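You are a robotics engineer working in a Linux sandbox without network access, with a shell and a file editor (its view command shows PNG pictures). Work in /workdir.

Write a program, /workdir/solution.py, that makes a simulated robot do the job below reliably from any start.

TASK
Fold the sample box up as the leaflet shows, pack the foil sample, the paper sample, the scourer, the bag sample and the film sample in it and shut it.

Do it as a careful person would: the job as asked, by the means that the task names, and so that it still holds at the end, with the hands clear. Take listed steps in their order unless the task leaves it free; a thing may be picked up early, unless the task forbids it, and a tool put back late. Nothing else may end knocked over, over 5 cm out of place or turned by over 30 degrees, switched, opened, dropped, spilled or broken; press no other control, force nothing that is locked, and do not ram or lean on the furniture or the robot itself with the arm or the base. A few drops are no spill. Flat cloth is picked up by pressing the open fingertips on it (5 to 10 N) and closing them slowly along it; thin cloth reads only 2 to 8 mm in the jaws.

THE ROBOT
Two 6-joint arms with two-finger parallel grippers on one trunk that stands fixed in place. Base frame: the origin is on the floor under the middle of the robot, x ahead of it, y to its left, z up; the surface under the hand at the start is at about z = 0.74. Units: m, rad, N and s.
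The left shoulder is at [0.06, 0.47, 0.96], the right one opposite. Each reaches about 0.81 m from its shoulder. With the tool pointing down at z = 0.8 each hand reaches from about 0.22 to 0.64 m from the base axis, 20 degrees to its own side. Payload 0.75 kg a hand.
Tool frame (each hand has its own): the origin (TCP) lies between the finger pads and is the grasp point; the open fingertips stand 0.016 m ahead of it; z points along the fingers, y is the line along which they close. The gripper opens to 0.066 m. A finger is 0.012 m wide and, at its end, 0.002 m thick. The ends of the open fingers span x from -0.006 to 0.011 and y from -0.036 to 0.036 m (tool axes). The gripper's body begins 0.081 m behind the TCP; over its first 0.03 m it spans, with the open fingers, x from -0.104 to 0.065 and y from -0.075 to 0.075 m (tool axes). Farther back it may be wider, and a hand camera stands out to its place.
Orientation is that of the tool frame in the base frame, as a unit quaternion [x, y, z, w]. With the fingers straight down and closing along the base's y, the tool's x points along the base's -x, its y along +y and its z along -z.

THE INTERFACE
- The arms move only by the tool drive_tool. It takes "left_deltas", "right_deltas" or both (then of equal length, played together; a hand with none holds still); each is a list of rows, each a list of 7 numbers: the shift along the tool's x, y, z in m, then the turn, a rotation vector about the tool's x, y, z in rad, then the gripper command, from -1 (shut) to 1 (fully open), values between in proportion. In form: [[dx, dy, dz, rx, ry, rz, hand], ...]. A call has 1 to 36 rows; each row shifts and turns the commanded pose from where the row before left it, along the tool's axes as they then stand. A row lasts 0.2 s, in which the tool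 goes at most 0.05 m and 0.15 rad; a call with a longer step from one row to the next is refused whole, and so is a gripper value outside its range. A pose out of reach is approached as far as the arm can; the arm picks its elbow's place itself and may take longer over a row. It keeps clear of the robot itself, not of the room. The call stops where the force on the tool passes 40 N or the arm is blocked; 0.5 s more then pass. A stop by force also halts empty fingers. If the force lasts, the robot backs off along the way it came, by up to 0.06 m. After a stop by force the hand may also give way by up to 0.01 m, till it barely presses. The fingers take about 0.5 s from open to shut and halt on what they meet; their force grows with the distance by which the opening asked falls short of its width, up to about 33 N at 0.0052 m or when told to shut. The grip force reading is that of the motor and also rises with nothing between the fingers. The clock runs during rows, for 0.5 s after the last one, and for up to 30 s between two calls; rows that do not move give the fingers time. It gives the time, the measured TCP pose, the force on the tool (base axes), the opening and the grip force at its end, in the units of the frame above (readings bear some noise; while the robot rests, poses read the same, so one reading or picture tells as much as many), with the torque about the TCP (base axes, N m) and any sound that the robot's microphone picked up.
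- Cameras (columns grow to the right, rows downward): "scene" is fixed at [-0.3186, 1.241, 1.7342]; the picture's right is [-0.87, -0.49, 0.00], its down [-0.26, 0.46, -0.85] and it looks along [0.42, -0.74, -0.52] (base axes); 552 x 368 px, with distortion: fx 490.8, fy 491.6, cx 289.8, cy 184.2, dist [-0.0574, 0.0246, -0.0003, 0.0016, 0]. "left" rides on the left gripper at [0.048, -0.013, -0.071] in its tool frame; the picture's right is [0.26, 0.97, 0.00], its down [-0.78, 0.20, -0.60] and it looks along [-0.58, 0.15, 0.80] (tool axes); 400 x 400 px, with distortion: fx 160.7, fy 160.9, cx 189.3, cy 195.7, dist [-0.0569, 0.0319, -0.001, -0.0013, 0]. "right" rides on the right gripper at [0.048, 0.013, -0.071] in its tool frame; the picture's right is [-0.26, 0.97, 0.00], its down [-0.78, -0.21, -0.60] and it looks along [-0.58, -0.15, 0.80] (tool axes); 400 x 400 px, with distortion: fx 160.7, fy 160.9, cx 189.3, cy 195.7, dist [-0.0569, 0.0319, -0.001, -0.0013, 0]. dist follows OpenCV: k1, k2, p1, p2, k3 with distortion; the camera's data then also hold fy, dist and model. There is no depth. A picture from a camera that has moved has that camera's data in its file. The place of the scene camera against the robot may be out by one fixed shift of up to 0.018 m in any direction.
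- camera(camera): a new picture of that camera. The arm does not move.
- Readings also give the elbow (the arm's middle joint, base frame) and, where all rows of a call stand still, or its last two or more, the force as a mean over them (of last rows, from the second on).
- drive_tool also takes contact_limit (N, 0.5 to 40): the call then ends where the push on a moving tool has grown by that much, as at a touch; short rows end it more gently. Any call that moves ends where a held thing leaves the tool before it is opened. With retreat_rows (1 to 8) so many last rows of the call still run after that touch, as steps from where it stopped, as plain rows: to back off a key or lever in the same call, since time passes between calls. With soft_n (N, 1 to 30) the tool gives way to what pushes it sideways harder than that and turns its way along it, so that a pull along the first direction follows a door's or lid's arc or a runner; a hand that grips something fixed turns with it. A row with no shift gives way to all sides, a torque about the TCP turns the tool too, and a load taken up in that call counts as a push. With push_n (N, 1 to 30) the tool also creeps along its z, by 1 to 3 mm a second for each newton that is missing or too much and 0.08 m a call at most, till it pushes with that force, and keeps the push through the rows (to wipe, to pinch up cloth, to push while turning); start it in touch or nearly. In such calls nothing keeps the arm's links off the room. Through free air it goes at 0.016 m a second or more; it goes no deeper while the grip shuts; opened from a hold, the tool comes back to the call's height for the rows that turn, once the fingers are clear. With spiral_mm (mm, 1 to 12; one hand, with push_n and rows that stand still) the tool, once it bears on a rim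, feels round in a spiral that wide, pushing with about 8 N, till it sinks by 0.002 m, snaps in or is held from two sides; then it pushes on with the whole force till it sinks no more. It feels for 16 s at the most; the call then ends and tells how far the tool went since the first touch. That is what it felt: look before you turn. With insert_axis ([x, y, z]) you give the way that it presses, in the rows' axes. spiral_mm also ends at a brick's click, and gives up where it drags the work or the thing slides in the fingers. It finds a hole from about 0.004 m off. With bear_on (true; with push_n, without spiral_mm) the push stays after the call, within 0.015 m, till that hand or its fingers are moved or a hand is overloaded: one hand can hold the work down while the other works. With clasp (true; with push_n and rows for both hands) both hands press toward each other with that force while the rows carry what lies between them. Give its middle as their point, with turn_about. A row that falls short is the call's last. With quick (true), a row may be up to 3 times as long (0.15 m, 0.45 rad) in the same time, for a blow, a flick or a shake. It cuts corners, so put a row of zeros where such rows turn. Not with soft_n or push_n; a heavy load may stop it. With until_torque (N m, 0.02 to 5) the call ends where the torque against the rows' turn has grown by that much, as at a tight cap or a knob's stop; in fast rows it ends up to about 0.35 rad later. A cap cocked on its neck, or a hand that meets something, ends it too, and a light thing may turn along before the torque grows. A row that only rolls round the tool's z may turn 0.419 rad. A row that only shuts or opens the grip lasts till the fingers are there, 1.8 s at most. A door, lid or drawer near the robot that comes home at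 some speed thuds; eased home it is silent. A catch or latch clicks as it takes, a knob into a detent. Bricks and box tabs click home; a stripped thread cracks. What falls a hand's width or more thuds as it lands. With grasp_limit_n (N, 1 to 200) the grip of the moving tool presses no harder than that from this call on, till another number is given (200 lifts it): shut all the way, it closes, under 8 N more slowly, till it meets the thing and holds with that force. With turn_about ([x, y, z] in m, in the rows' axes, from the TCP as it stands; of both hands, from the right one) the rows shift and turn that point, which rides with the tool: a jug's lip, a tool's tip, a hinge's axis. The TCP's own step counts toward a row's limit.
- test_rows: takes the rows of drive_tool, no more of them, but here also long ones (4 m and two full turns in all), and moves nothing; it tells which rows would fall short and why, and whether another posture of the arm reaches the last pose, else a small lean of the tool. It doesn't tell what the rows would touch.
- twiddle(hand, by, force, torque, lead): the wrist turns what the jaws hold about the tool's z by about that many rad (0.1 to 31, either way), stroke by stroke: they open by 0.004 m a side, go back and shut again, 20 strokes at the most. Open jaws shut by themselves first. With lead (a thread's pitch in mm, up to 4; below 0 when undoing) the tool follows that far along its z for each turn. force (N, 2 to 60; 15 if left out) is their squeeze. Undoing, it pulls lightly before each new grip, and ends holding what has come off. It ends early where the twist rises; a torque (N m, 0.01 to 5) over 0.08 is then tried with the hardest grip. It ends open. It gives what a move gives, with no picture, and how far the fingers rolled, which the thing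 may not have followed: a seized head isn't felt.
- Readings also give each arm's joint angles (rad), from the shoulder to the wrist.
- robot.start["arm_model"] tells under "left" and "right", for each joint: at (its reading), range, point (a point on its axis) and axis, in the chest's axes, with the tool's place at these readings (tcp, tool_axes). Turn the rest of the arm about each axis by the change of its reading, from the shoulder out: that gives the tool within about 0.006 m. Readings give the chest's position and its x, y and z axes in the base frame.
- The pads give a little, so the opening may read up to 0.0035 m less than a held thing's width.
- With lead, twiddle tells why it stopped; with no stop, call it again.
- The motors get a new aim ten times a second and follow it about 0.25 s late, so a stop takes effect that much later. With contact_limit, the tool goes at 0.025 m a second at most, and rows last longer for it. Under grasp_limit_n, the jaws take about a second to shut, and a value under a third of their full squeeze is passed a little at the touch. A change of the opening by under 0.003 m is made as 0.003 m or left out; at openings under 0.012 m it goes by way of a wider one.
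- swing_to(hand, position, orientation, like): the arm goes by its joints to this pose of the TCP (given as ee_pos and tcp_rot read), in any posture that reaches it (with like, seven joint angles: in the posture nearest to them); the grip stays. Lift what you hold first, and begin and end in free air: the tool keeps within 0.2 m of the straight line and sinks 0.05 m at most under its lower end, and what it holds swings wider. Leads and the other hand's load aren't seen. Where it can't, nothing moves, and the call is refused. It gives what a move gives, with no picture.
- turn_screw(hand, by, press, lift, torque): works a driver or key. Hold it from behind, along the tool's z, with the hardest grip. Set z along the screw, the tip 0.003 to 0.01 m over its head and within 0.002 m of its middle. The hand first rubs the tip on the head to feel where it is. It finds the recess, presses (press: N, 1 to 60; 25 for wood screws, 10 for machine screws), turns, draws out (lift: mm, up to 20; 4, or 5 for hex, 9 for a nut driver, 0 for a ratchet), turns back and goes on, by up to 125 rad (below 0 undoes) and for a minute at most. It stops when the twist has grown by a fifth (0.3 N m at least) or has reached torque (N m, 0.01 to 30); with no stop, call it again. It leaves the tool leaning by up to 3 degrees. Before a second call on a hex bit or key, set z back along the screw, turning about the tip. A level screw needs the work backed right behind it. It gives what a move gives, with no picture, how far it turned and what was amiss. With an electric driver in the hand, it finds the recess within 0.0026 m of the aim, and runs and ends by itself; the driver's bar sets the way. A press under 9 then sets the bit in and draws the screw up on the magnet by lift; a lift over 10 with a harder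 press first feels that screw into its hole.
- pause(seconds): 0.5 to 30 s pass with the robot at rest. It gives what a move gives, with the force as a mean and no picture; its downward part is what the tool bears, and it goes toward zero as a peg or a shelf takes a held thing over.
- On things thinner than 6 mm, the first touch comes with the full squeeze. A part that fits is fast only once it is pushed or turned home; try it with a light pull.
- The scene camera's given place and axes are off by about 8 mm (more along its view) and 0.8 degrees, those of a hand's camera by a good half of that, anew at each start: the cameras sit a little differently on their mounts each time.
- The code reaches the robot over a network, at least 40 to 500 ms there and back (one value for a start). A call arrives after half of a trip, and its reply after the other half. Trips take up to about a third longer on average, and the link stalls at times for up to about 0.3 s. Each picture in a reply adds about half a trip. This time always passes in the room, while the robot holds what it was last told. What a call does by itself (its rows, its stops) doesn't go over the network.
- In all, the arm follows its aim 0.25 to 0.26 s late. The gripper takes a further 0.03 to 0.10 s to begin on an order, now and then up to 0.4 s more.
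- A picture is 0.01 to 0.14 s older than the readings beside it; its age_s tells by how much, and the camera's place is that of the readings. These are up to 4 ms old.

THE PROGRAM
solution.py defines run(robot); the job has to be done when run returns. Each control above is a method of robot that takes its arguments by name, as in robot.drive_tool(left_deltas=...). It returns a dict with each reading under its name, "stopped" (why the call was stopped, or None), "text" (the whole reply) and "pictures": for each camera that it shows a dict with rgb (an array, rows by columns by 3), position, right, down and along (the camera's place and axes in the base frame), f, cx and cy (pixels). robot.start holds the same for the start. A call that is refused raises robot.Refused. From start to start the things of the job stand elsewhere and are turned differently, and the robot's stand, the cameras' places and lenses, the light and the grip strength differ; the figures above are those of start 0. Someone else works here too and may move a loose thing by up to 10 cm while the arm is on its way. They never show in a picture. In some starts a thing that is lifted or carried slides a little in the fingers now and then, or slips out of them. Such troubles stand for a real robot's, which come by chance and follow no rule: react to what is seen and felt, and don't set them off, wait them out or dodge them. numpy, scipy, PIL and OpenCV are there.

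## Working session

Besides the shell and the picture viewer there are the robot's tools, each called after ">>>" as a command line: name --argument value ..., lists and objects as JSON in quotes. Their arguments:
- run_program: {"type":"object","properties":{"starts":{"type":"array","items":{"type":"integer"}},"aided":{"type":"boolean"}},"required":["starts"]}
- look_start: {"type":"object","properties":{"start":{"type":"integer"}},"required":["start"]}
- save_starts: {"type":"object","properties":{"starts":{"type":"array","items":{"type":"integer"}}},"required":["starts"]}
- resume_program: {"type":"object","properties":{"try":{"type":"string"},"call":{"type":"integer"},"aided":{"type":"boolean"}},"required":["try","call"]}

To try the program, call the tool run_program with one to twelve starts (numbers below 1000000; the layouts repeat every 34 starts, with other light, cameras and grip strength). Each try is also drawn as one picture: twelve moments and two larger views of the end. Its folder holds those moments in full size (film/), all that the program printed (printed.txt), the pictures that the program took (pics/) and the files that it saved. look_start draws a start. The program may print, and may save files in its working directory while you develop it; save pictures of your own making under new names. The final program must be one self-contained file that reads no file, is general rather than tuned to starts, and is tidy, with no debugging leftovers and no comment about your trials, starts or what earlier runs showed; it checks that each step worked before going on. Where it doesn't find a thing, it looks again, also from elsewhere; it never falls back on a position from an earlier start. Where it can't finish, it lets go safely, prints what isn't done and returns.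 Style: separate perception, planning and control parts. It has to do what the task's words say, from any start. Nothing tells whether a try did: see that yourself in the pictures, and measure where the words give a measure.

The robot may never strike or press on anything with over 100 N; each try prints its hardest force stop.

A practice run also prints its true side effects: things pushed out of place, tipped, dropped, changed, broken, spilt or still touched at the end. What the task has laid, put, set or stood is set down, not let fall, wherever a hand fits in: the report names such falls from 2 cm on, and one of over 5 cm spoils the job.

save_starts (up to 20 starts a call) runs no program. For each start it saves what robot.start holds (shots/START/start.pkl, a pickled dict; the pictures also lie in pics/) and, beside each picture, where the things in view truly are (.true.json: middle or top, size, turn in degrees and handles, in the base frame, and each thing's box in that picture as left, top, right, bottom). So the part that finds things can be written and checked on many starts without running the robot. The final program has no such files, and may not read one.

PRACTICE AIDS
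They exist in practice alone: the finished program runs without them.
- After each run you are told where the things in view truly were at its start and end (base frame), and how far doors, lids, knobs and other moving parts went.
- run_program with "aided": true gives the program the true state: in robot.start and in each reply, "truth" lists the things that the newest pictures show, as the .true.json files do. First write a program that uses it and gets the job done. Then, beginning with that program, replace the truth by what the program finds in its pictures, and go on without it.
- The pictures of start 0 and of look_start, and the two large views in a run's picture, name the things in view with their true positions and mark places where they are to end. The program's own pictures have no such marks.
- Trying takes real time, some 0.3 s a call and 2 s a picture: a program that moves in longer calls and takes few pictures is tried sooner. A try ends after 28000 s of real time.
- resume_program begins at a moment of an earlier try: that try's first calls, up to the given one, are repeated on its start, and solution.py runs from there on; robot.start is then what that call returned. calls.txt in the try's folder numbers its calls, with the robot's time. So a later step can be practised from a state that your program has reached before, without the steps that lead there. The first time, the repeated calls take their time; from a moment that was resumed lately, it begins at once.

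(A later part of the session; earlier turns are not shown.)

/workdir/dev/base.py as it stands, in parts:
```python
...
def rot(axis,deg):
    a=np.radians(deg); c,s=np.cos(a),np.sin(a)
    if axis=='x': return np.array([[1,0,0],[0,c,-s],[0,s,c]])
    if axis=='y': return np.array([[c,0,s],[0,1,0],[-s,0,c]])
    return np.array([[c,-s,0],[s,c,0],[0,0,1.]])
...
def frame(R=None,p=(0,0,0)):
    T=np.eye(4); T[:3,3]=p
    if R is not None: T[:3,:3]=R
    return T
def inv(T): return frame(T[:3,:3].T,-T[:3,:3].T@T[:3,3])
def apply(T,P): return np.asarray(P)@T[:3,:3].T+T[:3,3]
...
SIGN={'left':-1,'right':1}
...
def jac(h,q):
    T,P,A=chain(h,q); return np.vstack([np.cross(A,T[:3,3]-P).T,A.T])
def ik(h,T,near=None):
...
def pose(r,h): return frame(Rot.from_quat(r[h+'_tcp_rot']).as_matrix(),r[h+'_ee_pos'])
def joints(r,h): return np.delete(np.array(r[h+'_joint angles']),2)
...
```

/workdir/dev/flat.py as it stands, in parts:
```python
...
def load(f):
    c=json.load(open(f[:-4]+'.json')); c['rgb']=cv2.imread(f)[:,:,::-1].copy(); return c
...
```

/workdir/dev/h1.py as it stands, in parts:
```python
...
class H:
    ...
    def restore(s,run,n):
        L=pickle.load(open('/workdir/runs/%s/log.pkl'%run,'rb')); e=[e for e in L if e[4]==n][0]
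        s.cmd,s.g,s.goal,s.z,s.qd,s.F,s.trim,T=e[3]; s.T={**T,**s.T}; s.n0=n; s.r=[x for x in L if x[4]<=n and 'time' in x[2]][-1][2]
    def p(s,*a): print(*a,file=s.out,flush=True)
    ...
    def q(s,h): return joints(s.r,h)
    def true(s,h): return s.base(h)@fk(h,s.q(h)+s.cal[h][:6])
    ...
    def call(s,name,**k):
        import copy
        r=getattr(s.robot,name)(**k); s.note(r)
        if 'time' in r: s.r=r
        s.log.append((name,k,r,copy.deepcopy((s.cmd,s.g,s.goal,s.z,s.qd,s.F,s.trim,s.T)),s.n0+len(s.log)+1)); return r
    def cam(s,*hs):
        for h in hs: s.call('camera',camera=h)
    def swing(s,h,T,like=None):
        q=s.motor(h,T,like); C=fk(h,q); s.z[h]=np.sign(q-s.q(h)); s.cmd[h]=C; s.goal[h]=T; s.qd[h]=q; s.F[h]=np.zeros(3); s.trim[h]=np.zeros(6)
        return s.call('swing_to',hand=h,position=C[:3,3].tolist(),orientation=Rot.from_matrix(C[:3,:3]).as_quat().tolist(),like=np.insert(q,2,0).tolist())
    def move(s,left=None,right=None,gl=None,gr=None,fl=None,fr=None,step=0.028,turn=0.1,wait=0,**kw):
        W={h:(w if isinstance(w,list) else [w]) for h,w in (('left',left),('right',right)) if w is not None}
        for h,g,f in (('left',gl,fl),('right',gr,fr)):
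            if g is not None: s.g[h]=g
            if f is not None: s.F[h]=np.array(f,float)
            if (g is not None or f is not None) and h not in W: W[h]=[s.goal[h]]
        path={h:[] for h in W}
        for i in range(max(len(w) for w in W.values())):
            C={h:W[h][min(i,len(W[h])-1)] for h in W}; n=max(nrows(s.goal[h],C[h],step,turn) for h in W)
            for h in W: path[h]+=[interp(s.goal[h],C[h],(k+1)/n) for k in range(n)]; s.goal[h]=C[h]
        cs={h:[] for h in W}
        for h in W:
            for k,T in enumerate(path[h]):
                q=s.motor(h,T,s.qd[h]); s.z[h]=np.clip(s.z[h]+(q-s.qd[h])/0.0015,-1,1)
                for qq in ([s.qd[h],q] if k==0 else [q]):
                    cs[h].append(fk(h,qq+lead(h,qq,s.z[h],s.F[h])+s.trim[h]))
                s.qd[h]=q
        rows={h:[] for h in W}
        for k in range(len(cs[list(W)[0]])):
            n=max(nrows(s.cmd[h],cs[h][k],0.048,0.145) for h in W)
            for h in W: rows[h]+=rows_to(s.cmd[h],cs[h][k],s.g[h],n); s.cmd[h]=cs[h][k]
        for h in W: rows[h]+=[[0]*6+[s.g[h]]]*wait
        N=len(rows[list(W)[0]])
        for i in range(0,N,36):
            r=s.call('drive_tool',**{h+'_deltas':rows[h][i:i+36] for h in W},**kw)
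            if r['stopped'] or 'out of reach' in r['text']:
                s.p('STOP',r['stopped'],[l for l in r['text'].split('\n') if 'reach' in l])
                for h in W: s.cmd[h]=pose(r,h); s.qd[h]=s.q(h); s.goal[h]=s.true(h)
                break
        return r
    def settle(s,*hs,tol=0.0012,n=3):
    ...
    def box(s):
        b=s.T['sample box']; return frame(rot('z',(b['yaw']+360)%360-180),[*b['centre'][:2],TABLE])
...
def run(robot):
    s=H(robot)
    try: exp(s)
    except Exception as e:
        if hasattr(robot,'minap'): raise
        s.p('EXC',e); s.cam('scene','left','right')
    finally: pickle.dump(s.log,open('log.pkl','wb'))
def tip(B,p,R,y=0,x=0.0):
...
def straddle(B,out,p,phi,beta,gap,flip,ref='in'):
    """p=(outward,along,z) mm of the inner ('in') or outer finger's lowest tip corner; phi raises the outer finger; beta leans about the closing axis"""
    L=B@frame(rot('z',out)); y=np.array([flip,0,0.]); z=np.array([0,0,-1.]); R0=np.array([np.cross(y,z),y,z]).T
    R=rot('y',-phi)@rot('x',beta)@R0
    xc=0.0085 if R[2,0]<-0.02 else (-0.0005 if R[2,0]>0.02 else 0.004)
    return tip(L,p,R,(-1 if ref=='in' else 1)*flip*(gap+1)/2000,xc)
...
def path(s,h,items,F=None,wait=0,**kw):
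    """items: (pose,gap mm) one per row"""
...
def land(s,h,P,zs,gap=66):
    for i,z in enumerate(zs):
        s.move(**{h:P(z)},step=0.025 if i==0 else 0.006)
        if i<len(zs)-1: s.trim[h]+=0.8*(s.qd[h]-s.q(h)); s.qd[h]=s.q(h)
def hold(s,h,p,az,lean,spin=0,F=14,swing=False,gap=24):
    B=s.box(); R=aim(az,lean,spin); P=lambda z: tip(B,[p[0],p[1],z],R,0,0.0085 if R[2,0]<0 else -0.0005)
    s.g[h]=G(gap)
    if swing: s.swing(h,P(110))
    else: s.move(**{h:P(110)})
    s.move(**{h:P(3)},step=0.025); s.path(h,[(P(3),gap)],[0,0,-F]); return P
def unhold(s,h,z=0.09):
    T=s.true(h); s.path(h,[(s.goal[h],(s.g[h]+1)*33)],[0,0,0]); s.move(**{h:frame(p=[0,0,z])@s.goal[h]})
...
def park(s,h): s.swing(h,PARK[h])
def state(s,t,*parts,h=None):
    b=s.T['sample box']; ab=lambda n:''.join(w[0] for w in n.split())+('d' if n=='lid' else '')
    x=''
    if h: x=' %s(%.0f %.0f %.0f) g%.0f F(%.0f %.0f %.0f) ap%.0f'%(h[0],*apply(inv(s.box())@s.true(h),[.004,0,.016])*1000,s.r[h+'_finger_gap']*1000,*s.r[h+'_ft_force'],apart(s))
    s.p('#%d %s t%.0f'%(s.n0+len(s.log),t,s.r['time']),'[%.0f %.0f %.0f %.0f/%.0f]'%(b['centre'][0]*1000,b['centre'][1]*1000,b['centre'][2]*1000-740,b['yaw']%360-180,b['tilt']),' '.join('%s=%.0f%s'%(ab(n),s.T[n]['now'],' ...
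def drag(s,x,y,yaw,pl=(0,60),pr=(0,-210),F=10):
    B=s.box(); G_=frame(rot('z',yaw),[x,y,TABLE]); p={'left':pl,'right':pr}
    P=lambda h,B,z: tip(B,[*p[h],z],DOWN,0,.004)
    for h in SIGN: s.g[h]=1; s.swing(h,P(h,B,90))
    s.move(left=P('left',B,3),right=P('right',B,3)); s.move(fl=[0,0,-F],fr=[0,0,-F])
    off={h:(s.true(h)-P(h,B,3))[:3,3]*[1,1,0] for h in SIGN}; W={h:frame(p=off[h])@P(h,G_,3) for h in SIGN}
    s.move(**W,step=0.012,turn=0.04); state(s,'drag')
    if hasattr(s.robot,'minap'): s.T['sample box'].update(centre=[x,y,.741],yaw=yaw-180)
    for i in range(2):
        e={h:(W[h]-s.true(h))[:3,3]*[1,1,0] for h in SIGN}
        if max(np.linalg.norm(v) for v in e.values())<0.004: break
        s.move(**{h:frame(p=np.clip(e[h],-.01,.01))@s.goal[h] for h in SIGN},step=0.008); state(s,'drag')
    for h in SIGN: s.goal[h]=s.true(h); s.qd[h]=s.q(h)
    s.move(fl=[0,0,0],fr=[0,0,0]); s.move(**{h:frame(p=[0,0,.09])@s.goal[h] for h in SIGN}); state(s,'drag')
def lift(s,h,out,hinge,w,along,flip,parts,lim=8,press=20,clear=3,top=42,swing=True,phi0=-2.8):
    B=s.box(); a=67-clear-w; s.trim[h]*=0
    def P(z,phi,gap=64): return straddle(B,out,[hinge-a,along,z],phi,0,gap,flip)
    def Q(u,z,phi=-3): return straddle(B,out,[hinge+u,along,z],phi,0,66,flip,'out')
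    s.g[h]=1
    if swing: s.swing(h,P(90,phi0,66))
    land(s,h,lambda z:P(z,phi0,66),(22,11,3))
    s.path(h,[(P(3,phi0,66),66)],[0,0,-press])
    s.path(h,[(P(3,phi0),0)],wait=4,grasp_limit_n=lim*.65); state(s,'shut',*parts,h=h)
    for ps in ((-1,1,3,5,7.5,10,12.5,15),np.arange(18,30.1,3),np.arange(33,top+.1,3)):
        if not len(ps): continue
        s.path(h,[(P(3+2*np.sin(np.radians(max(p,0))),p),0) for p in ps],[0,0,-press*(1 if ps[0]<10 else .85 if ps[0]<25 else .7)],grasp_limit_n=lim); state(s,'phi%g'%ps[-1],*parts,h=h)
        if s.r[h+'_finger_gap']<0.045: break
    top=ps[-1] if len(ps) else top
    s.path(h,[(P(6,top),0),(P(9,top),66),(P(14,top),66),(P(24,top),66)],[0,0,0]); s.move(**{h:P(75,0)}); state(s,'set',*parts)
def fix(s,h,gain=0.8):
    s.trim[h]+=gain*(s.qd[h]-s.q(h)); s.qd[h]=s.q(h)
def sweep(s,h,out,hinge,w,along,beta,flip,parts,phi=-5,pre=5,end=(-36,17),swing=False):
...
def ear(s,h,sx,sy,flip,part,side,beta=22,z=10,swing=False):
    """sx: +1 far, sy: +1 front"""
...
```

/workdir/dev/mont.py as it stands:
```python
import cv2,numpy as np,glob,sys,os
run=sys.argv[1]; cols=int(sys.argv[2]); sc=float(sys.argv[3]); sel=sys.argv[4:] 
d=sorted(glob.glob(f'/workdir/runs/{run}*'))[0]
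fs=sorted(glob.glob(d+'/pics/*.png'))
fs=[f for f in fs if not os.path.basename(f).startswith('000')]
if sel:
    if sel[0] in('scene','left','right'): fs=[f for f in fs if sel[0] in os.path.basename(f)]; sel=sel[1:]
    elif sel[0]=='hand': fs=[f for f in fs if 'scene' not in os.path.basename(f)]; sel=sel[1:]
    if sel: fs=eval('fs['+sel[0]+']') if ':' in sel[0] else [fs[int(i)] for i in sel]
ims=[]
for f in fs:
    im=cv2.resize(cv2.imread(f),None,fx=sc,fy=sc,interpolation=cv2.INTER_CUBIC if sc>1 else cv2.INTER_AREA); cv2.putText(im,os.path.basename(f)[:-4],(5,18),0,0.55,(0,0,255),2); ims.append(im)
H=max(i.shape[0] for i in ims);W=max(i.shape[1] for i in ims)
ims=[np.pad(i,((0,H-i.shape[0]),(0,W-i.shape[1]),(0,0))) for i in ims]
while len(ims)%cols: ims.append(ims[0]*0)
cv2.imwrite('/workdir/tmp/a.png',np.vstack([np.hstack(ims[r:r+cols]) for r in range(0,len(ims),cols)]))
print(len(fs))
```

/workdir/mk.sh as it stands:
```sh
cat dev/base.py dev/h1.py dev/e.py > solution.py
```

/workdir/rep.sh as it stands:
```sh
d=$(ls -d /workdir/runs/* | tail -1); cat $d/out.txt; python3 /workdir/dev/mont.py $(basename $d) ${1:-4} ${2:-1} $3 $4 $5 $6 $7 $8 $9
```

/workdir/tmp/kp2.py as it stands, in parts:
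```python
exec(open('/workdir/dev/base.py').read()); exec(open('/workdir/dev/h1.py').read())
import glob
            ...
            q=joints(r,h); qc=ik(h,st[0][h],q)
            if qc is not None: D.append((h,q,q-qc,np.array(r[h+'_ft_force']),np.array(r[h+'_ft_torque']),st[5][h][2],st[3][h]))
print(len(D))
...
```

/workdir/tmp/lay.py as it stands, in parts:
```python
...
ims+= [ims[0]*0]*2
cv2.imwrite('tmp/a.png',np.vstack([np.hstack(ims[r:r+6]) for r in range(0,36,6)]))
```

>>> resume_program --try "runs/038_start8" --call 77 --aided true

```text
start 8: the program crashed; ended at 230 s after 65 calls; force stops 1, the hardest at 40 N; side effects: trial box front is still touched; trial box inner is still touched; picture: runs/039_start8/film.png
truly, at the start (base frame, m): sample box middle [0.435, 0.021, 0.741], turned -179.0 degrees; foil sample middle [0.352, 0.297, 0.751], turned -5.0 degrees; sample box inside top [0.435, 0.019, 0.743], turned -179.0 degrees; paper sample middle [0.37, 0.386, 0.751], turned -163.0 degrees; scourer middle [0.618, -0.522, 0.751], turned 153.0 degrees; bag sample middle [0.338, -0.469, 0.753], turned 20.0 degrees; film sample middle [0.549, -0.414, 0.753], turned 32.0 degrees; sample box lid flap middle [0.439, -0.315, 0.741], turned to 0.0 degrees (shut 90.0, open 0.0); sample box lid middle [0.437, -0.208, 0.741], turned to 0.0 degrees (shut 90.0, open 0.0); sample box left lid wing middle [0.563, -0.21, 0.741], turned to 0.0 degrees (shut 90.0, open 0.0); sample box right lid wing middle [0.311, -0.213, 0.741], turned to 0.0 degrees (shut 90.0, open 0.0); sample box right side middle [0.298, 0.019, 0.741], turned to 0.0 degrees (shut 90.0, open 0.0); sample box right front ear middle [0.297, 0.134, 0.741], turned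 to -0.0 degrees (shut 90.0, open 0.0); sample box back wall middle [0.436, -0.096, 0.741], turned to -0.0 degrees (shut 90.0, open 0.0); sample box front wall middle [0.433, 0.137, 0.741], turned to -0.0 degrees (shut 90.0, open 0.0); sample box right back ear middle [0.3, -0.096, 0.741], turned to 0.0 degrees (shut 90.0, open 0.0)
truly, at the end (base frame, m): sample box middle [0.471, -0.004, 0.742], turned -179.0 degrees; foil sample middle [0.352, 0.297, 0.751], turned -5.0 degrees; sample box inside top [0.471, -0.005, 0.743], turned -179.0 degrees; paper sample middle [0.37, 0.386, 0.751], turned -163.0 degrees; scourer middle [0.618, -0.522, 0.751], turned 153.0 degrees; bag sample middle [0.338, -0.469, 0.753], turned 20.0 degrees; film sample middle [0.549, -0.414, 0.753], turned 32.0 degrees; sample box inner wall middle [0.467, 0.17, 0.757], turned to 14.5 degrees (shut 90.0, open 0.0); sample box wall top middle [0.467, 0.144, 0.742], turned to 16.2 degrees (shut 90.0, open 0.0); sample box front wall middle [0.468, 0.113, 0.741], turned to -0.0 degrees (shut 90.0, open 0.0); sample box left front ear middle [0.557, 0.094, 0.775], turned to 69.8 degrees (shut 90.0, open 0.0); sample box right front ear middle [0.332, 0.108, 0.744], turned to 2.6 degrees (shut 90.0, open 0.0); sample box left side middle [0.586, -0.001, 0.768], turned to 76.8 degrees (shut 90.0, open 0.0); sample box right side middle [0.334, -0.007, 0.743], turned to 2.8 degrees (shut 90.0, open 0.0); sample box right lid wing middle [0.35, -0.238, 0.747], turned to 0.0 degrees (shut 90.0, open 0.0); sample box lid flap middle [0.478, -0.339, 0.751], turned to 0.3 degrees (shut 90.0, open 0.0)
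truly, parts that move: sample box lid flap turns from 90 (shut) to 0 (open) degrees: 0 at the start, -0.1 to 0.3 on the way, 0.3 at the end; sample box lid turns from 90 (shut) to 0 (open) degrees: 0 at the start, -1.7 to 1.6 on the way, -1.7 at the end; sample box left lid wing turns from 90 (shut) to 0 (open) degrees: 0 at the start, 0 to 0 on the way, 0 at the end; sample box right lid wing turns from 90 (shut) to 0 (open) degrees: 0 at the start, 0 to 0 on the way, 0 at the end; sample box right side turns from 90 (shut) to 0 (open) degrees: 0 at the start, -3.7 to 32.7 on the way, 2.8 at the end; sample box right front ear turns from 90 (shut) to 0 (open) degrees: -0 at the start, -4.4 to 20.7 on the way, 2.6 at the end; sample box back wall turns from 90 (shut) to 0 (open) degrees: -0 at the start, -0.1 to 21.2 on the way, 3.4 at the end; sample box front wall turns from 90 (shut) to 0 (open) degrees: -0 at the start, -14.3 to 6.5 on the way, -0 at the end
Traceback (most recent call last):
  File "solution.py", line 157, in run
    try: exp(s)
         ~~~^^^
  File "solution.py", line 298, in exp
    lift(s,'left',90,151,52.7,0,1,['front wall','wall top','inner wall'],top=42)
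    ~~~~^^^^^^^^^^^^^^^^^^^^^^^^^^^^^^^^^^^^^^^^^^^^^^^^^^^^^^^^^^^^^^^^^^^^^^^^
  File "solution.py", line 252, in lift
    s.path(h,[(P(3+2*np.sin(np.radians(max(p,0))),p),0) for p in ps],[0,0,-press*(1 if ps[0]<10 else .85 if ps[0]<25 else .7)],grasp_limit_n=lim); state(s,'phi%g'%ps[-1],*parts,h=h)
    ~~~~~~^^^^^^^^^^^^^^^^^^^^^^^^^^^^^^^^^^^^^^^^^^^^^^^^^^^^^^^^^^^^^^^^^^^^^^^^^^^^^^^^^^^^^^^^^^^^^^^^^^^^^^^^^^^^^^^^^^^^^^^^^^^^^^^^^^^^^^^
  File "solution.py", line 177, in path
    q=s.motor(h,T,s.qd[h]); s.z[h]=np.clip(s.z[h]+(q-s.qd[h])/0.0015,-1,1)
  File "solution.py", line 99, in motor
    if q is None or margin(q-s.cal[h][:6])<0.01: raise Exception('unreachable %s %s %s'%(h,T[:3,3],q))
                                                 ^^^^^^^^^^^^^^^^^^^^^^^^^^^^^^^^^^^^^^^^^^^^^^^^^^^^^
Exception: unreachable left [0.477 0.154 0.777] [ 0.813  1.265  0.498 -0.471  1.865  0.773]
```

```bash
cd /workdir; sh rep.sh 3 1
```

```text
#85 shut t132 [419 30 2 -3/0] rs=0 rfe=1 l(-132 114 1) g60 F(-3 -3 13) ap326
#86 phi15 t134 [417 32 2 -6/0] rs=12 rfe=10 l(-131 114 9) g58 F(-14 6 14) ap323
#87 phi30 t137 [421 33 2 -7/0] rs=22 rfe=18 l(-129 113 16) g57 F(-16 6 16) ap324
#88 phi45 t138 [425 33 2 -7/0] rs=33 rfe=21 l(-128 115 21) g52 F(-18 9 17) ap331
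#90 set t142 [433 31 55 -4/11] rs=8 rfe=3
#97 60 t156 [472 -6 6 1/3] rs=-0 rfe=19 l(-143 117 16) g64 F(-25 22 -3) ap120
STOP stopped in row 4 (right hand): the force on the tool passed its limit at 40 N (the readings are from after the stop); the commanded pose is now the measured one []
#98 140 t158 [469 -3 1 0/0] rs=3 rfe=3 l(-121 102 34) g66 F(3 -2 2) ap104
#99 end t160 [471 -4 1 0/0] rs=3 rfe=3 l(-60 92 43) g66 F(-14 10 4) ap75
#100 end t161 [471 -4 1 0/0] rs=3 rfe=3 l(-69 101 27) g66 F(1 -4 4) ap74
#101 end t162 [471 -4 1 0/0] rs=3 rfe=3 l(-71 104 21) g66 F(-2 0 5) ap72
#102 off t164 [471 -4 1 0/0] rs=3 rfe=3 l(-122 105 89) g66 F(-0 1 -10) ap111
#105 down t170 [471 -4 1 0/0] rfe=3 rs=3 l(-111 127 11) g46 F(1 -1 6) ap102
#106 90 t172 [471 -4 1 0/0] rfe=3 rs=3 l(-44 86 11) g46 F(-14 13 5) ap23
#107 110 t173 [471 -4 1 0/0] rfe=3 rs=3 l(-44 73 10) g46 F(-15 12 4) ap17
#108 back t175 [471 -3 1 0/0] rfe=3 rs=3 l(-100 138 10) g46 F(14 -9 -8) ap101
#109 90 t177 [471 -3 1 0/0] rfe=3 rs=3 l(-99 84 12) g56 F(-11 12 4) ap67
#110 130 t178 [471 -3 1 0/0] rfe=3 rs=3 l(-108 53 12) g66 F(-12 12 4) ap55
#111 crimp t180 [471 -3 1 0/0] rfe=3 rs=3 l(-98 44 12) g26 F(-10 9 3) ap44
#113 off t183 [471 -3 1 0/0] rfe=3 rs=3 l(-100 105 101) g66 F(-2 1 -9) ap93
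#122 down t199 [469 1 1 0/0] rbe=6 rs=3 r(-108 -129 10) g44 F(-2 -3 7) ap121
#123 90 t201 [469 1 1 0/0] rbe=4 rs=3 r(-43 -89 10) g44 F(-15 -10 4) ap45
#124 110 t202 [469 1 1 0/0] rbe=4 rs=3 r(-43 -71 11) g44 F(-14 -12 4) ap39
#125 back t204 [469 1 1 0/0] rbe=4 rs=3? r(-98 -139 11) g44 F(11 6 -8) ap119
#126 90 t206 [469 1 1 0/0] rbe=4 rs=3 r(-97 -84 11) g56 F(-12 -11 3) ap87
#127 130 t207 [469 1 1 0/0] rbe=4 rs=3 r(-107 -56 11) g66 F(-12 -12 3) ap75
#128 crimp t210 [469 1 1 0/0] rbe=4 rs=3 r(-98 -47 11) g26 F(-11 -10 4) ap64
#130 off t212 [469 1 1 0/0] rbe=4 rs=3 r(-99 -106 100) g66 F(-3 0 -10) ap112
#134 done t217 [470 -1 1 -1/0] rs=3 rfe=3 rbe=4?
#140 shut t226 [469 0 1 -1/0] fw=-0 wt=0 iw=0 l(1 173 1) g61 F(2 -3 14) ap423
#141 phi15 t228 [468 2 1 0/0] fw=-0 wt=9 iw=9 l(4 170 10) g60 F(-11 16 17) ap369
#142 phi30 t230 [471 -3 2 1/0] fw=-0 wt=16 iw=14 l(1 168 16) g59 F(-14 22 17) ap326
4
```

```bash
cd /workdir; cat > dev/e.py <<'E'
def edge(s,h,out,hinge,w,along,beta,flip,parts,phi=-5,N=10,swing=False,top=(3,6,9,12)):
    B=s.box(); s.trim[h]*=0; s.g[h]=1; L=B@frame(rot('z',out))
    def Q(u,z,phi=phi): return straddle(B,out,[hinge+u,along,z],phi,beta,66,flip,'out')
    def r(t):
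        Ln=s.box()@frame(rot('z',out)); T=s.true(h); p=apply(inv(Ln)@T@inv(Q(0,0))@L,[hinge/1000,along/1000,0])*1000
        return '%s u%.1f z%.1f %s F%.0f,%.0f'%(t,p[0]-hinge,p[2],'/'.join('%.1f'%s.T[n]['now'] for n in parts),*(L[:3,:3].T@s.r[h+'_ft_force'])[[0,2]])
    if swing: s.swing(h,Q(w+6,80))
    land(s,h,lambda z:Q(w+6,z),(25,8,-1)); o=[r('dn')]
    s.move(**{h:Q(w-1,-1),'f'+h[0]:-N*L[:3,0]},step=0.006); o.append(r('in'))
    for th in top:
        t=np.radians(th); s.move(**{h:Q(w*np.cos(t)-1,w*np.sin(t)-1)},step=0.003); o.append(r('a%d'%th))
    s.p('N',N,'phi',phi,'b',beta,' | '.join(o),np.round(apply(inv(B),s.box()[:3,3])*1000)[:2])
    s.move(**{h:Q(w+8,14),'f'+h[0]:[0,0,0]}); s.trim[h]*=0; s.move(**{h:Q(w+8,40)})
def exp(s):
    s.restore('038_start8',77); s.cam('scene')
    hold(s,'right',(40,-45),70,24,swing=True,F=18)
    a=('left',180,109,55.4,-60)
    edge(s,*a,24,-1,['right side'],N=6,swing=True)
    edge(s,*a,24,-1,['right side'],N=11)
    edge(s,*a,10,-1,['right side'],N=11,phi=0)
    edge(s,*a,24,-1,['right side'],N=11,top=(5,10,15,20,30))
E
sh mk.sh; python3 dev/dry.py 038_start8 77
```

```text
dry ok 50
```

>>> resume_program --try "runs/038_start8" --call 77 --aided true

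```text
start 8: the program crashed; ended at 143 s after 9 calls; force stops 1, the hardest at 40 N; side effects: none; picture: runs/040_start8/film.png
truly, at the start (base frame, m): sample box middle [0.435, 0.021, 0.741], turned -179.0 degrees; foil sample middle [0.352, 0.297, 0.751], turned -5.0 degrees; sample box inside top [0.435, 0.019, 0.743], turned -179.0 degrees; paper sample middle [0.37, 0.386, 0.751], turned -163.0 degrees; scourer middle [0.618, -0.522, 0.751], turned 153.0 degrees; bag sample middle [0.338, -0.469, 0.753], turned 20.0 degrees; film sample middle [0.549, -0.414, 0.753], turned 32.0 degrees; sample box lid flap middle [0.439, -0.315, 0.741], turned to 0.0 degrees (shut 90.0, open 0.0); sample box lid middle [0.437, -0.208, 0.741], turned to 0.0 degrees (shut 90.0, open 0.0); sample box left lid wing middle [0.563, -0.21, 0.741], turned to 0.0 degrees (shut 90.0, open 0.0); sample box right lid wing middle [0.311, -0.213, 0.741], turned to 0.0 degrees (shut 90.0, open 0.0); sample box right side middle [0.298, 0.019, 0.741], turned to 0.0 degrees (shut 90.0, open 0.0); sample box right front ear middle [0.297, 0.134, 0.741], turned to -0.0 degrees (shut 90.0, open 0.0); sample box back wall middle [0.436, -0.096, 0.741], turned to -0.0 degrees (shut 90.0, open 0.0); sample box front wall middle [0.433, 0.137, 0.741], turned to -0.0 degrees (shut 90.0, open 0.0); sample box right back ear middle [0.3, -0.096, 0.741], turned to 0.0 degrees (shut 90.0, open 0.0)
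truly, at the end (base frame, m): sample box middle [0.421, 0.029, 0.742], turned 177.0 degrees; foil sample middle [0.352, 0.297, 0.751], turned -5.0 degrees; sample box inside top [0.421, 0.028, 0.743], turned 177.0 degrees; paper sample middle [0.37, 0.386, 0.751], turned -163.0 degrees; scourer middle [0.618, -0.522, 0.751], turned 153.0 degrees; film sample middle [0.549, -0.414, 0.753], turned 32.0 degrees; sample box left back ear middle [0.504, -0.066, 0.775], turned to 79.7 degrees (shut 90.0, open 0.0); sample box left side middle [0.537, 0.023, 0.768], turned to 75.8 degrees (shut 90.0, open 0.0); sample box back wall middle [0.415, -0.087, 0.742], turned to 0.0 degrees (shut 90.0, open 0.0); sample box left front ear middle [0.513, 0.116, 0.775], turned to 78.6 degrees (shut 90.0, open 0.0); sample box front wall middle [0.427, 0.146, 0.742], turned to 0.0 degrees (shut 90.0, open 0.0); sample box right side middle [0.285, 0.036, 0.742], turned to 0.0 degrees (shut 90.0, open 0.0); sample box wall top middle [0.429, 0.177, 0.742], turned to 0.1 degrees (shut 90.0, open 0.0); sample box right back ear middle [0.279, -0.079, 0.742], turned to 1.1 degrees (shut 90.0, open 0.0); sample box lid middle [0.41, -0.199, 0.742], turned to -0.0 degrees (shut 90.0, open 0.0); sample box left lid wing middle [0.536, -0.208, 0.742], turned to 0.0 degrees (shut 90.0, open 0.0)
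truly, parts that move: sample box lid flap turns from 90 (shut) to 0 (open) degrees: 0 at the start, 0 to 0 on the way, 0 at the end; sample box lid turns from 90 (shut) to 0 (open) degrees: 0 at the start, 0 to 0 on the way, -0 at the end; sample box left lid wing turns from 90 (shut) to 0 (open) degrees: 0 at the start, 0 to 0 on the way, 0 at the end; sample box right lid wing turns from 90 (shut) to 0 (open) degrees: 0 at the start, 0 to 0 on the way, 0 at the end; sample box right side turns from 90 (shut) to 0 (open) degrees: 0 at the start, 0 to 0 on the way, 0 at the end; sample box right front ear turns from 90 (shut) to 0 (open) degrees: -0 at the start, -0 to 0.7 on the way, 0.6 at the end; sample box back wall turns from 90 (shut) to 0 (open) degrees: -0 at the start, -0 to -0 on the way, 0 at the end; sample box front wall turns from 90 (shut) to 0 (open) degrees: -0 at the start, -0 to -0 on the way, 0 at the end
Traceback (most recent call last):
  File "solution.py", line 157, in run
    try: exp(s)
         ~~~^^^
  File "solution.py", line 304, in exp
    edge(s,*a,24,-1,['right side'],N=6,swing=True)
    ~~~~^^^^^^^^^^^^^^^^^^^^^^^^^^^^^^^^^^^^^^^^^^
  File "solution.py", line 297, in edge
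    t=np.radians(th); s.move(**{h:Q(w*np.cos(t)-1,w*np.sin(t)-1)},step=0.003); o.append(r('a%d'%th))
                      ~~~~~~^^^^^^^^^^^^^^^^^^^^^^^^^^^^^^^^^^^^^^^^^^^^^^^^^
  File "solution.py", line 124, in move
    q=s.motor(h,T,s.qd[h]); s.z[h]=np.clip(s.z[h]+(q-s.qd[h])/0.0015,-1,1)
  File "solution.py", line 99, in motor
    if q is None or margin(q-s.cal[h][:6])<0.01: raise Exception('unreachable %s %s %s'%(h,T[:3,3],q))
                                                 ^^^^^^^^^^^^^^^^^^^^^^^^^^^^^^^^^^^^^^^^^^^^^^^^^^^^^
Exception: unreachable left [0.282 0.36  0.825] [ 0.886 -0.06   2.865  1.351 -0.55  -3.13 ]
```

```bash
cd /workdir; sh rep.sh 3 1
```

```text
STOP None ['left hand out of reach, approached as far as the arm can: row 9 (row 9: joint 5 at its end (1 is at the shoulder); short by 0.037 m and 0.14 rad)']
STOP None ["left hand out of reach, approached as far as the arm can: row 36 (row 36: the arm would meet the robot's body; short by 0.015 m and 0.052 rad)"]
1
```

```bash
cd /workdir; sed -i "s/s.restore('038_start8',77); s.cam('scene')/s.restore('038_start8',77); s.cam('scene'); park(s,'left')/" dev/e.py; python3 - <<'E'
s=open('/workdir/dev/h1.py').read()
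s=s.replace("        return s.call('swing_to',hand=h,","        r=s.call('swing_to',hand=h,").replace("like=np.insert(q,2,0).tolist())\n","like=np.insert(q,2,0).tolist())\n        if r['stopped']: raise Exception(r['stopped'])\n")
s=s.replace("""                for h in W: s.cmd[h]=pose(r,h); s.qd[h]=s.q(h); s.goal[h]=s.true(h)
""","""                for h in W: s.cmd[h]=pose(r,h); s.qd[h]=s.q(h); s.goal[h]=s.true(h)
                if 'force' in (r['stopped'] or ''): raise Exception('force')
""")
s=s.replace("""    finally: pickle.dump""","""    finally: pickle.dump""")
open('/workdir/dev/h1.py','w').write(s)
E
grep -n "def run" -A6 dev/h1.py; sed -n 78,82p runs/040_start8/calls.txt; sh mk.sh; python3 dev/dry.py 038_start8 77
```

```text
94:def run(robot):
95-    s=H(robot)
96-    try: exp(s)
97-    except Exception as e:
98-        if hasattr(robot,'minap'): raise
99-        s.p('EXC',e); s.cam('scene','left','right')
100-    finally: pickle.dump(s.log,open('log.pkl','wb'))
78 121.2 s camera
79 123.2 s swing_to
80 125.3 s drive_tool
81 126.3 s drive_tool
82 127.6 s swing_to
dry ok 52
```

```bash
cd /workdir; sed -i "s/hasattr(robot,'minap')/type(robot).__name__=='Mock'/; s/hasattr(s.robot,'minap')/type(s.robot).__name__=='Mock'/" dev/h1.py; sh mk.sh; python3 dev/dry.py 038_start8 77
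```

```text
dry ok 52
```

>>> resume_program --try "runs/038_start8" --call 77 --aided true

```text
start 8: the program ran to its end; ended at 185 s after 47 calls; force stops 0; side effects: trial box is still touched; picture: runs/041_start8/film.png
truly, at the start (base frame, m): sample box middle [0.435, 0.021, 0.741], turned -179.0 degrees; foil sample middle [0.352, 0.297, 0.751], turned -5.0 degrees; sample box inside top [0.435, 0.019, 0.743], turned -179.0 degrees; paper sample middle [0.37, 0.386, 0.751], turned -163.0 degrees; scourer middle [0.618, -0.522, 0.751], turned 153.0 degrees; bag sample middle [0.338, -0.469, 0.753], turned 20.0 degrees; film sample middle [0.549, -0.414, 0.753], turned 32.0 degrees; sample box lid flap middle [0.439, -0.315, 0.741], turned to 0.0 degrees (shut 90.0, open 0.0); sample box lid middle [0.437, -0.208, 0.741], turned to 0.0 degrees (shut 90.0, open 0.0); sample box left lid wing middle [0.563, -0.21, 0.741], turned to 0.0 degrees (shut 90.0, open 0.0); sample box right lid wing middle [0.311, -0.213, 0.741], turned to 0.0 degrees (shut 90.0, open 0.0); sample box right side middle [0.298, 0.019, 0.741], turned to 0.0 degrees (shut 90.0, open 0.0); sample box right front ear middle [0.297, 0.134, 0.741], turned to -0.0 degrees (shut 90.0, open 0.0); sample box back wall middle [0.436, -0.096, 0.741], turned to -0.0 degrees (shut 90.0, open 0.0); sample box front wall middle [0.433, 0.137, 0.741], turned to -0.0 degrees (shut 90.0, open 0.0); sample box right back ear middle [0.3, -0.096, 0.741], turned to 0.0 degrees (shut 90.0, open 0.0)
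truly, at the end (base frame, m): sample box middle [0.461, 0.013, 0.741], turned 154.0 degrees; foil sample middle [0.352, 0.297, 0.751], turned -5.0 degrees; sample box inside top [0.461, 0.011, 0.743], turned 154.0 degrees; paper sample middle [0.37, 0.386, 0.751], turned -163.0 degrees; scourer middle [0.618, -0.522, 0.751], turned 153.0 degrees; bag sample middle [0.338, -0.469, 0.753], turned 20.0 degrees; film sample middle [0.549, -0.414, 0.753], turned 32.0 degrees; sample box right side middle [0.338, 0.072, 0.742], turned to 0.0 degrees (shut 90.0, open 0.0); sample box left back ear middle [0.5, -0.11, 0.775], turned to 74.9 degrees (shut 90.0, open 0.0); sample box back wall middle [0.41, -0.093, 0.741], turned to 0.0 degrees (shut 90.0, open 0.0); sample box right front ear middle [0.389, 0.176, 0.742], turned to 0.4 degrees (shut 90.0, open 0.0); sample box left side middle [0.565, -0.038, 0.768], turned to 76.6 degrees (shut 90.0, open 0.0); sample box left front ear middle [0.58, 0.057, 0.775], turned to 78.4 degrees (shut 90.0, open 0.0); sample box front wall middle [0.512, 0.118, 0.742], turned to 0.1 degrees (shut 90.0, open 0.0); sample box wall top middle [0.526, 0.145, 0.742], turned to 0.1 degrees (shut 90.0, open 0.0); sample box lid middle [0.362, -0.193, 0.742], turned to -0.0 degrees (shut 90.0, open 0.0)
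truly, parts that move: sample box lid flap turns from 90 (shut) to 0 (open) degrees: 0 at the start, 0 to 0 on the way, 0 at the end; sample box lid turns from 90 (shut) to 0 (open) degrees: 0 at the start, 0 to 0 on the way, -0 at the end; sample box left lid wing turns from 90 (shut) to 0 (open) degrees: 0 at the start, 0 to 0 on the way, 0 at the end; sample box right lid wing turns from 90 (shut) to 0 (open) degrees: 0 at the start, 0 to 0 on the way, 0 at the end; sample box right side turns from 90 (shut) to 0 (open) degrees: 0 at the start, 0 to 0 on the way, 0 at the end; sample box right front ear turns from 90 (shut) to 0 (open) degrees: -0 at the start, -0 to 0.6 on the way, 0.4 at the end; sample box back wall turns from 90 (shut) to 0 (open) degrees: -0 at the start, -0 to -0 on the way, 0 at the end; sample box front wall turns from 90 (shut) to 0 (open) degrees: -0 at the start, -0 to 0.1 on the way, 0.1 at the end
```

```bash
cd /workdir; sh rep.sh 3 1
```

```text
N 6 phi -5 b 24 dn u61.5 z-0.2 0.0 F8,11 | in u54.8 z-0.2 0.0 F17,6 | a3 u54.4 z0.3 0.0 F6,-3 | a6 u54.0 z0.9 0.0 F4,-10 | a9 u52.1 z4.1 -0.0 F1,-9 | a12 u47.1 z8.1 -0.0 F3,-9 [11. -5.]
N 11 phi -5 b 24 dn u60.7 z-0.4 0.0 F6,9 | in u40.5 z4.8 -0.0 F10,6 | a3 u40.4 z4.7 -0.0 F4,-5 | a6 u39.3 z5.9 -0.0 F2,-7 | a9 u39.2 z7.6 0.0 F-0,-10 | a12 u38.1 z11.5 0.0 F-3,-11 [16. -3.]
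N 11 phi 0 b 10 dn u59.9 z2.3 0.0 F-0,13 | in u32.8 z6.7 0.0 F12,4 | a3 u30.6 z7.7 0.0 F-5,-6 | a6 u31.1 z7.7 0.0 F-2,-9 | a9 u31.5 z9.0 0.0 F-5,-9 | a12 u31.8 z11.6 0.0 F-4,-10 [8. 0.]
N 11 phi -5 b 24 dn u59.3 z-0.0 0.0 F14,9 | in u34.4 z9.7 0.0 F15,6 | a5 u34.6 z9.5 0.0 F-1,-10 | a10 u35.2 z12.1 0.0 F1,-10 | a15 u34.4 z16.4 0.0 F3,-10 | a20 u35.0 z21.3 0.0 F3,-10 | a30 u30.9 z29.2 0.0 F4,-10 [7. 1.]
1
```

```bash
cd /workdir; python3 - <<'E'
s=open('dev/h1.py').read()
i=s.index('def lift(s'); j=s.index('def fix(')
s=s[:i]+'''def lift(s,h,out,hinge,w,along,flip,parts,lim=8,press=20,clear=3,top=39,swing=True,phi0=-2.8,bias=4,floor=None):
    B=s.box(); a=67-clear-w; s.trim[h]*=0; o=(B@frame(rot('z',out)))[:3,0]
    def P(z,phi,gap=64): return straddle(B,out,[hinge-a,along,z],phi,0,gap,flip)
    s.g[h]=1
    if swing: s.swing(h,P(110,phi0,66))
    land(s,h,lambda z:P(z,phi0,66),(22,11,3))
    s.path(h,[(P(3,phi0,66),66)],[0,0,-press])
    s.path(h,[(P(3,phi0),0)],wait=4,grasp_limit_n=lim*.65); log=['%.1f'%(s.r[h+'_finger_gap']*1000)]
    g=floor or w
    for ps in ((-1,1,3,5,7.5,10,12.5,15),np.arange(18,30.1,3),np.arange(33,top+.1,3)):
        if not len(ps): continue
        s.path(h,[(P(3+2*np.sin(np.radians(max(p,0))),p),g) for p in ps],np.array([0,0,-press*(1 if ps[0]<10 else .9 if ps[0]<25 else .8)])-bias*o,grasp_limit_n=lim)
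        log.append('%g: g%.1f/%.0f %s F%.0f'%(ps[-1],s.r[h+'_finger_gap']*1000,s.r[h+'_grasp_force'],'/'.join('%.0f'%s.T[n]['now'] for n in parts),np.linalg.norm(s.r[h+'_ft_force'])))
    s.path(h,[(P(6,top),g),(P(11,top),66),(P(16,top),66),(P(26,top),66)],[0,0,0]); s.move(**{h:P(80,0)}); state(s,' | '.join(log),*parts)
'''+s[j:]
s=s.replace("swing=False,gap=24):","swing=False,gap=60):")
open('dev/h1.py','w').write(s)
E
cat > dev/e.py <<'E'
def exp(s):
    s.restore('038_start8',77); s.cam('scene')
    park(s,'right')
    lift(s,'left',180,109,53.6,-112,-1,['right side','right front ear'])
    hold(s,'right',(20,-45),70,24,swing=True,F=18)
    sweep(s,'left',180,109,55.4,-60,24,-1,['right side','right front ear'])
    if s.T['right side']['now']<60: return
    ear(s,'left',-1,1,-1,'right front ear','right side')
    unhold(s,'right'); park(s,'right')
    hold(s,'left',(20,45),-70,24,swing=True,F=16)
    ear(s,'right',-1,-1,1,'right back ear','right side',swing=True)
    unhold(s,'left'); park(s,'right'); s.cam('scene'); state(s,'done','right side','right front ear','right back ear')
    lift(s,'left',90,151,52.7,-20,1,['front wall','wall top','inner wall'],top=33)
    s.cam('scene')
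E
sh mk.sh; python3 dev/dry.py 038_start8 77
```

```text
dry ok 36
```

>>> resume_program --try "runs/038_start8" --call 77 --aided true

```text
start 8: the program ran to its end; ended at 163 s after 25 calls; force stops 0; side effects: trial box is still touched; picture: runs/042_start8/film.png
truly, at the start (base frame, m): sample box middle [0.435, 0.021, 0.741], turned -179.0 degrees; foil sample middle [0.352, 0.297, 0.751], turned -5.0 degrees; sample box inside top [0.435, 0.019, 0.743], turned -179.0 degrees; paper sample middle [0.37, 0.386, 0.751], turned -163.0 degrees; scourer middle [0.618, -0.522, 0.751], turned 153.0 degrees; bag sample middle [0.338, -0.469, 0.753], turned 20.0 degrees; film sample middle [0.549, -0.414, 0.753], turned 32.0 degrees; sample box lid flap middle [0.439, -0.315, 0.741], turned to 0.0 degrees (shut 90.0, open 0.0); sample box lid middle [0.437, -0.208, 0.741], turned to 0.0 degrees (shut 90.0, open 0.0); sample box left lid wing middle [0.563, -0.21, 0.741], turned to 0.0 degrees (shut 90.0, open 0.0); sample box right lid wing middle [0.311, -0.213, 0.741], turned to 0.0 degrees (shut 90.0, open 0.0); sample box right side middle [0.298, 0.019, 0.741], turned to 0.0 degrees (shut 90.0, open 0.0); sample box right front ear middle [0.297, 0.134, 0.741], turned to -0.0 degrees (shut 90.0, open 0.0); sample box back wall middle [0.436, -0.096, 0.741], turned to -0.0 degrees (shut 90.0, open 0.0); sample box front wall middle [0.433, 0.137, 0.741], turned to -0.0 degrees (shut 90.0, open 0.0); sample box right back ear middle [0.3, -0.096, 0.741], turned to 0.0 degrees (shut 90.0, open 0.0)
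truly, at the end (base frame, m): sample box middle [0.441, 0.034, 0.741], turned 171.0 degrees; foil sample middle [0.352, 0.297, 0.751], turned -5.0 degrees; sample box inside top [0.441, 0.032, 0.743], turned 171.0 degrees; paper sample middle [0.37, 0.386, 0.751], turned -163.0 degrees; scourer middle [0.618, -0.522, 0.751], turned 153.0 degrees; bag sample middle [0.338, -0.469, 0.753], turned 20.0 degrees; film sample middle [0.549, -0.414, 0.753], turned 32.0 degrees; sample box back wall middle [0.423, -0.082, 0.741], turned to 0.0 degrees (shut 90.0, open 0.0); sample box left back ear middle [0.514, -0.07, 0.775], turned to 79.6 degrees (shut 90.0, open 0.0); sample box left side middle [0.555, 0.016, 0.768], turned to 75.8 degrees (shut 90.0, open 0.0); sample box right front ear middle [0.324, 0.168, 0.748], turned to 5.6 degrees (shut 90.0, open 0.0); sample box right side middle [0.306, 0.054, 0.745], turned to 6.7 degrees (shut 90.0, open 0.0); sample box front wall middle [0.459, 0.149, 0.742], turned to 0.0 degrees (shut 90.0, open 0.0); sample box left front ear middle [0.542, 0.111, 0.775], turned to 78.5 degrees (shut 90.0, open 0.0); sample box wall top middle [0.463, 0.18, 0.742], turned to 0.1 degrees (shut 90.0, open 0.0); sample box inner wall middle [0.468, 0.21, 0.742], turned to -0.0 degrees (shut 90.0, open 0.0)
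truly, parts that move: sample box lid flap turns from 90 (shut) to 0 (open) degrees: 0 at the start, 0 to 0 on the way, 0 at the end; sample box lid turns from 90 (shut) to 0 (open) degrees: 0 at the start, 0 to 0 on the way, -0 at the end; sample box left lid wing turns from 90 (shut) to 0 (open) degrees: 0 at the start, 0 to 0 on the way, 0 at the end; sample box right lid wing turns from 90 (shut) to 0 (open) degrees: 0 at the start, 0 to 0 on the way, 0 at the end; sample box right side turns from 90 (shut) to 0 (open) degrees: 0 at the start, 0 to 22.9 on the way, 6.7 at the end; sample box right front ear turns from 90 (shut) to 0 (open) degrees: -0 at the start, -0 to 24.9 on the way, 5.6 at the end; sample box back wall turns from 90 (shut) to 0 (open) degrees: -0 at the start, -0.1 to -0 on the way, 0 at the end; sample box front wall turns from 90 (shut) to 0 (open) degrees: -0 at the start, -0 to -0 on the way, 0 at the end
```

```bash
cd /workdir; sh rep.sh 3 1
```

```text
#90 59.7 | 15: g54.8/4 9/11 F20 | 30: g54.3/3 17/21 F24 | 39: g54.3/2 23/25 F23 t142 [437 38 2 -8/0] rs=5 rfe=6
#97 60 t155 [441 34 1 -9/0] rs=7 rfe=6 l(-104 53 34) g66 F(-12 10 4) ap75
#98 140 t157 [441 34 1 -9/0] rs=7 rfe=6 l(-50 58 34) g66 F(-14 9 4) ap39
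#99 end t159 [441 34 1 -9/0] rs=7 rfe=6 l(-46 57 20) g66 F(-12 8 6) ap31
#100 end t160 [441 34 1 -9/0] rs=7 rfe=6 l(-43 56 22) g66 F(6 -6 -9) ap30
#101 end t161 [441 34 1 -9/0] rs=7 rfe=6 l(-46 58 22) g66 F(14 -10 -10) ap33
#102 off t163 [441 34 1 -9/0] rs=7 rfe=6 l(-95 54 88) g66 F(2 -1 -10) ap66
1
```

```bash
cd /workdir; cat > tmp/kp3.py <<'E'
import sys,glob; sys.path.insert(0,'dev')
from base import *
D=[]
for f in sorted(glob.glob('runs/03[1-9]*/log.pkl')+glob.glob('runs/04*/log.pkl')):
    for name,k,r,st,n in pickle.load(open(f,'rb')):
        if name!='drive_tool' or r['stopped'] or 'reach' in r['text']: continue
        for h in SIGN:
            if h+'_deltas' not in k: continue
            q=joints(r,h); qc=ik(h,st[0][h],q); qm=ik(h,pose(r,h),q)
            if qc is None or qm is None: continue
            W=np.r_[r[h+'_ft_force'],r[h+'_ft_torque']]; D.append(np.r_[h=='left',qc-q,jac(h,q).T@W,np.linalg.norm(st[5][h]),st[3][h],q])
D=np.array(D); print(D.shape); np.save('tmp/kp.npy',D)
im=np.full((800,1350,3),255,np.uint8)
for j in range(6):
    x0,y0=225+450*(j%3),200+400*(j//3); sx=200/np.abs(D[:,1+j]).max(); sy=180/np.abs(D[:,7+j]).max()
    cv2.line(im,(x0-210,y0),(x0+210,y0),(200,200,200)); cv2.line(im,(x0,y0-190),(x0,y0+190),(200,200,200))
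    cv2.putText(im,'j%d x%.0f mrad y%.2f Nm'%(j+1,200e3/sx,180/sy),(x0-210,y0-180),0,.5,(0,0,0))
    for d in D: cv2.circle(im,(int(x0+d[1+j]*sx),int(y0-d[7+j]*sy)),2,((255,0,0) if d[0] else (0,0,255)) if d[13]==0 else ((255,200,0) if d[0] else (0,170,255)),-1)
cv2.imwrite('tmp/a.png',im)
E
python3 tmp/kp3.py
```

```text
(450, 26)
```

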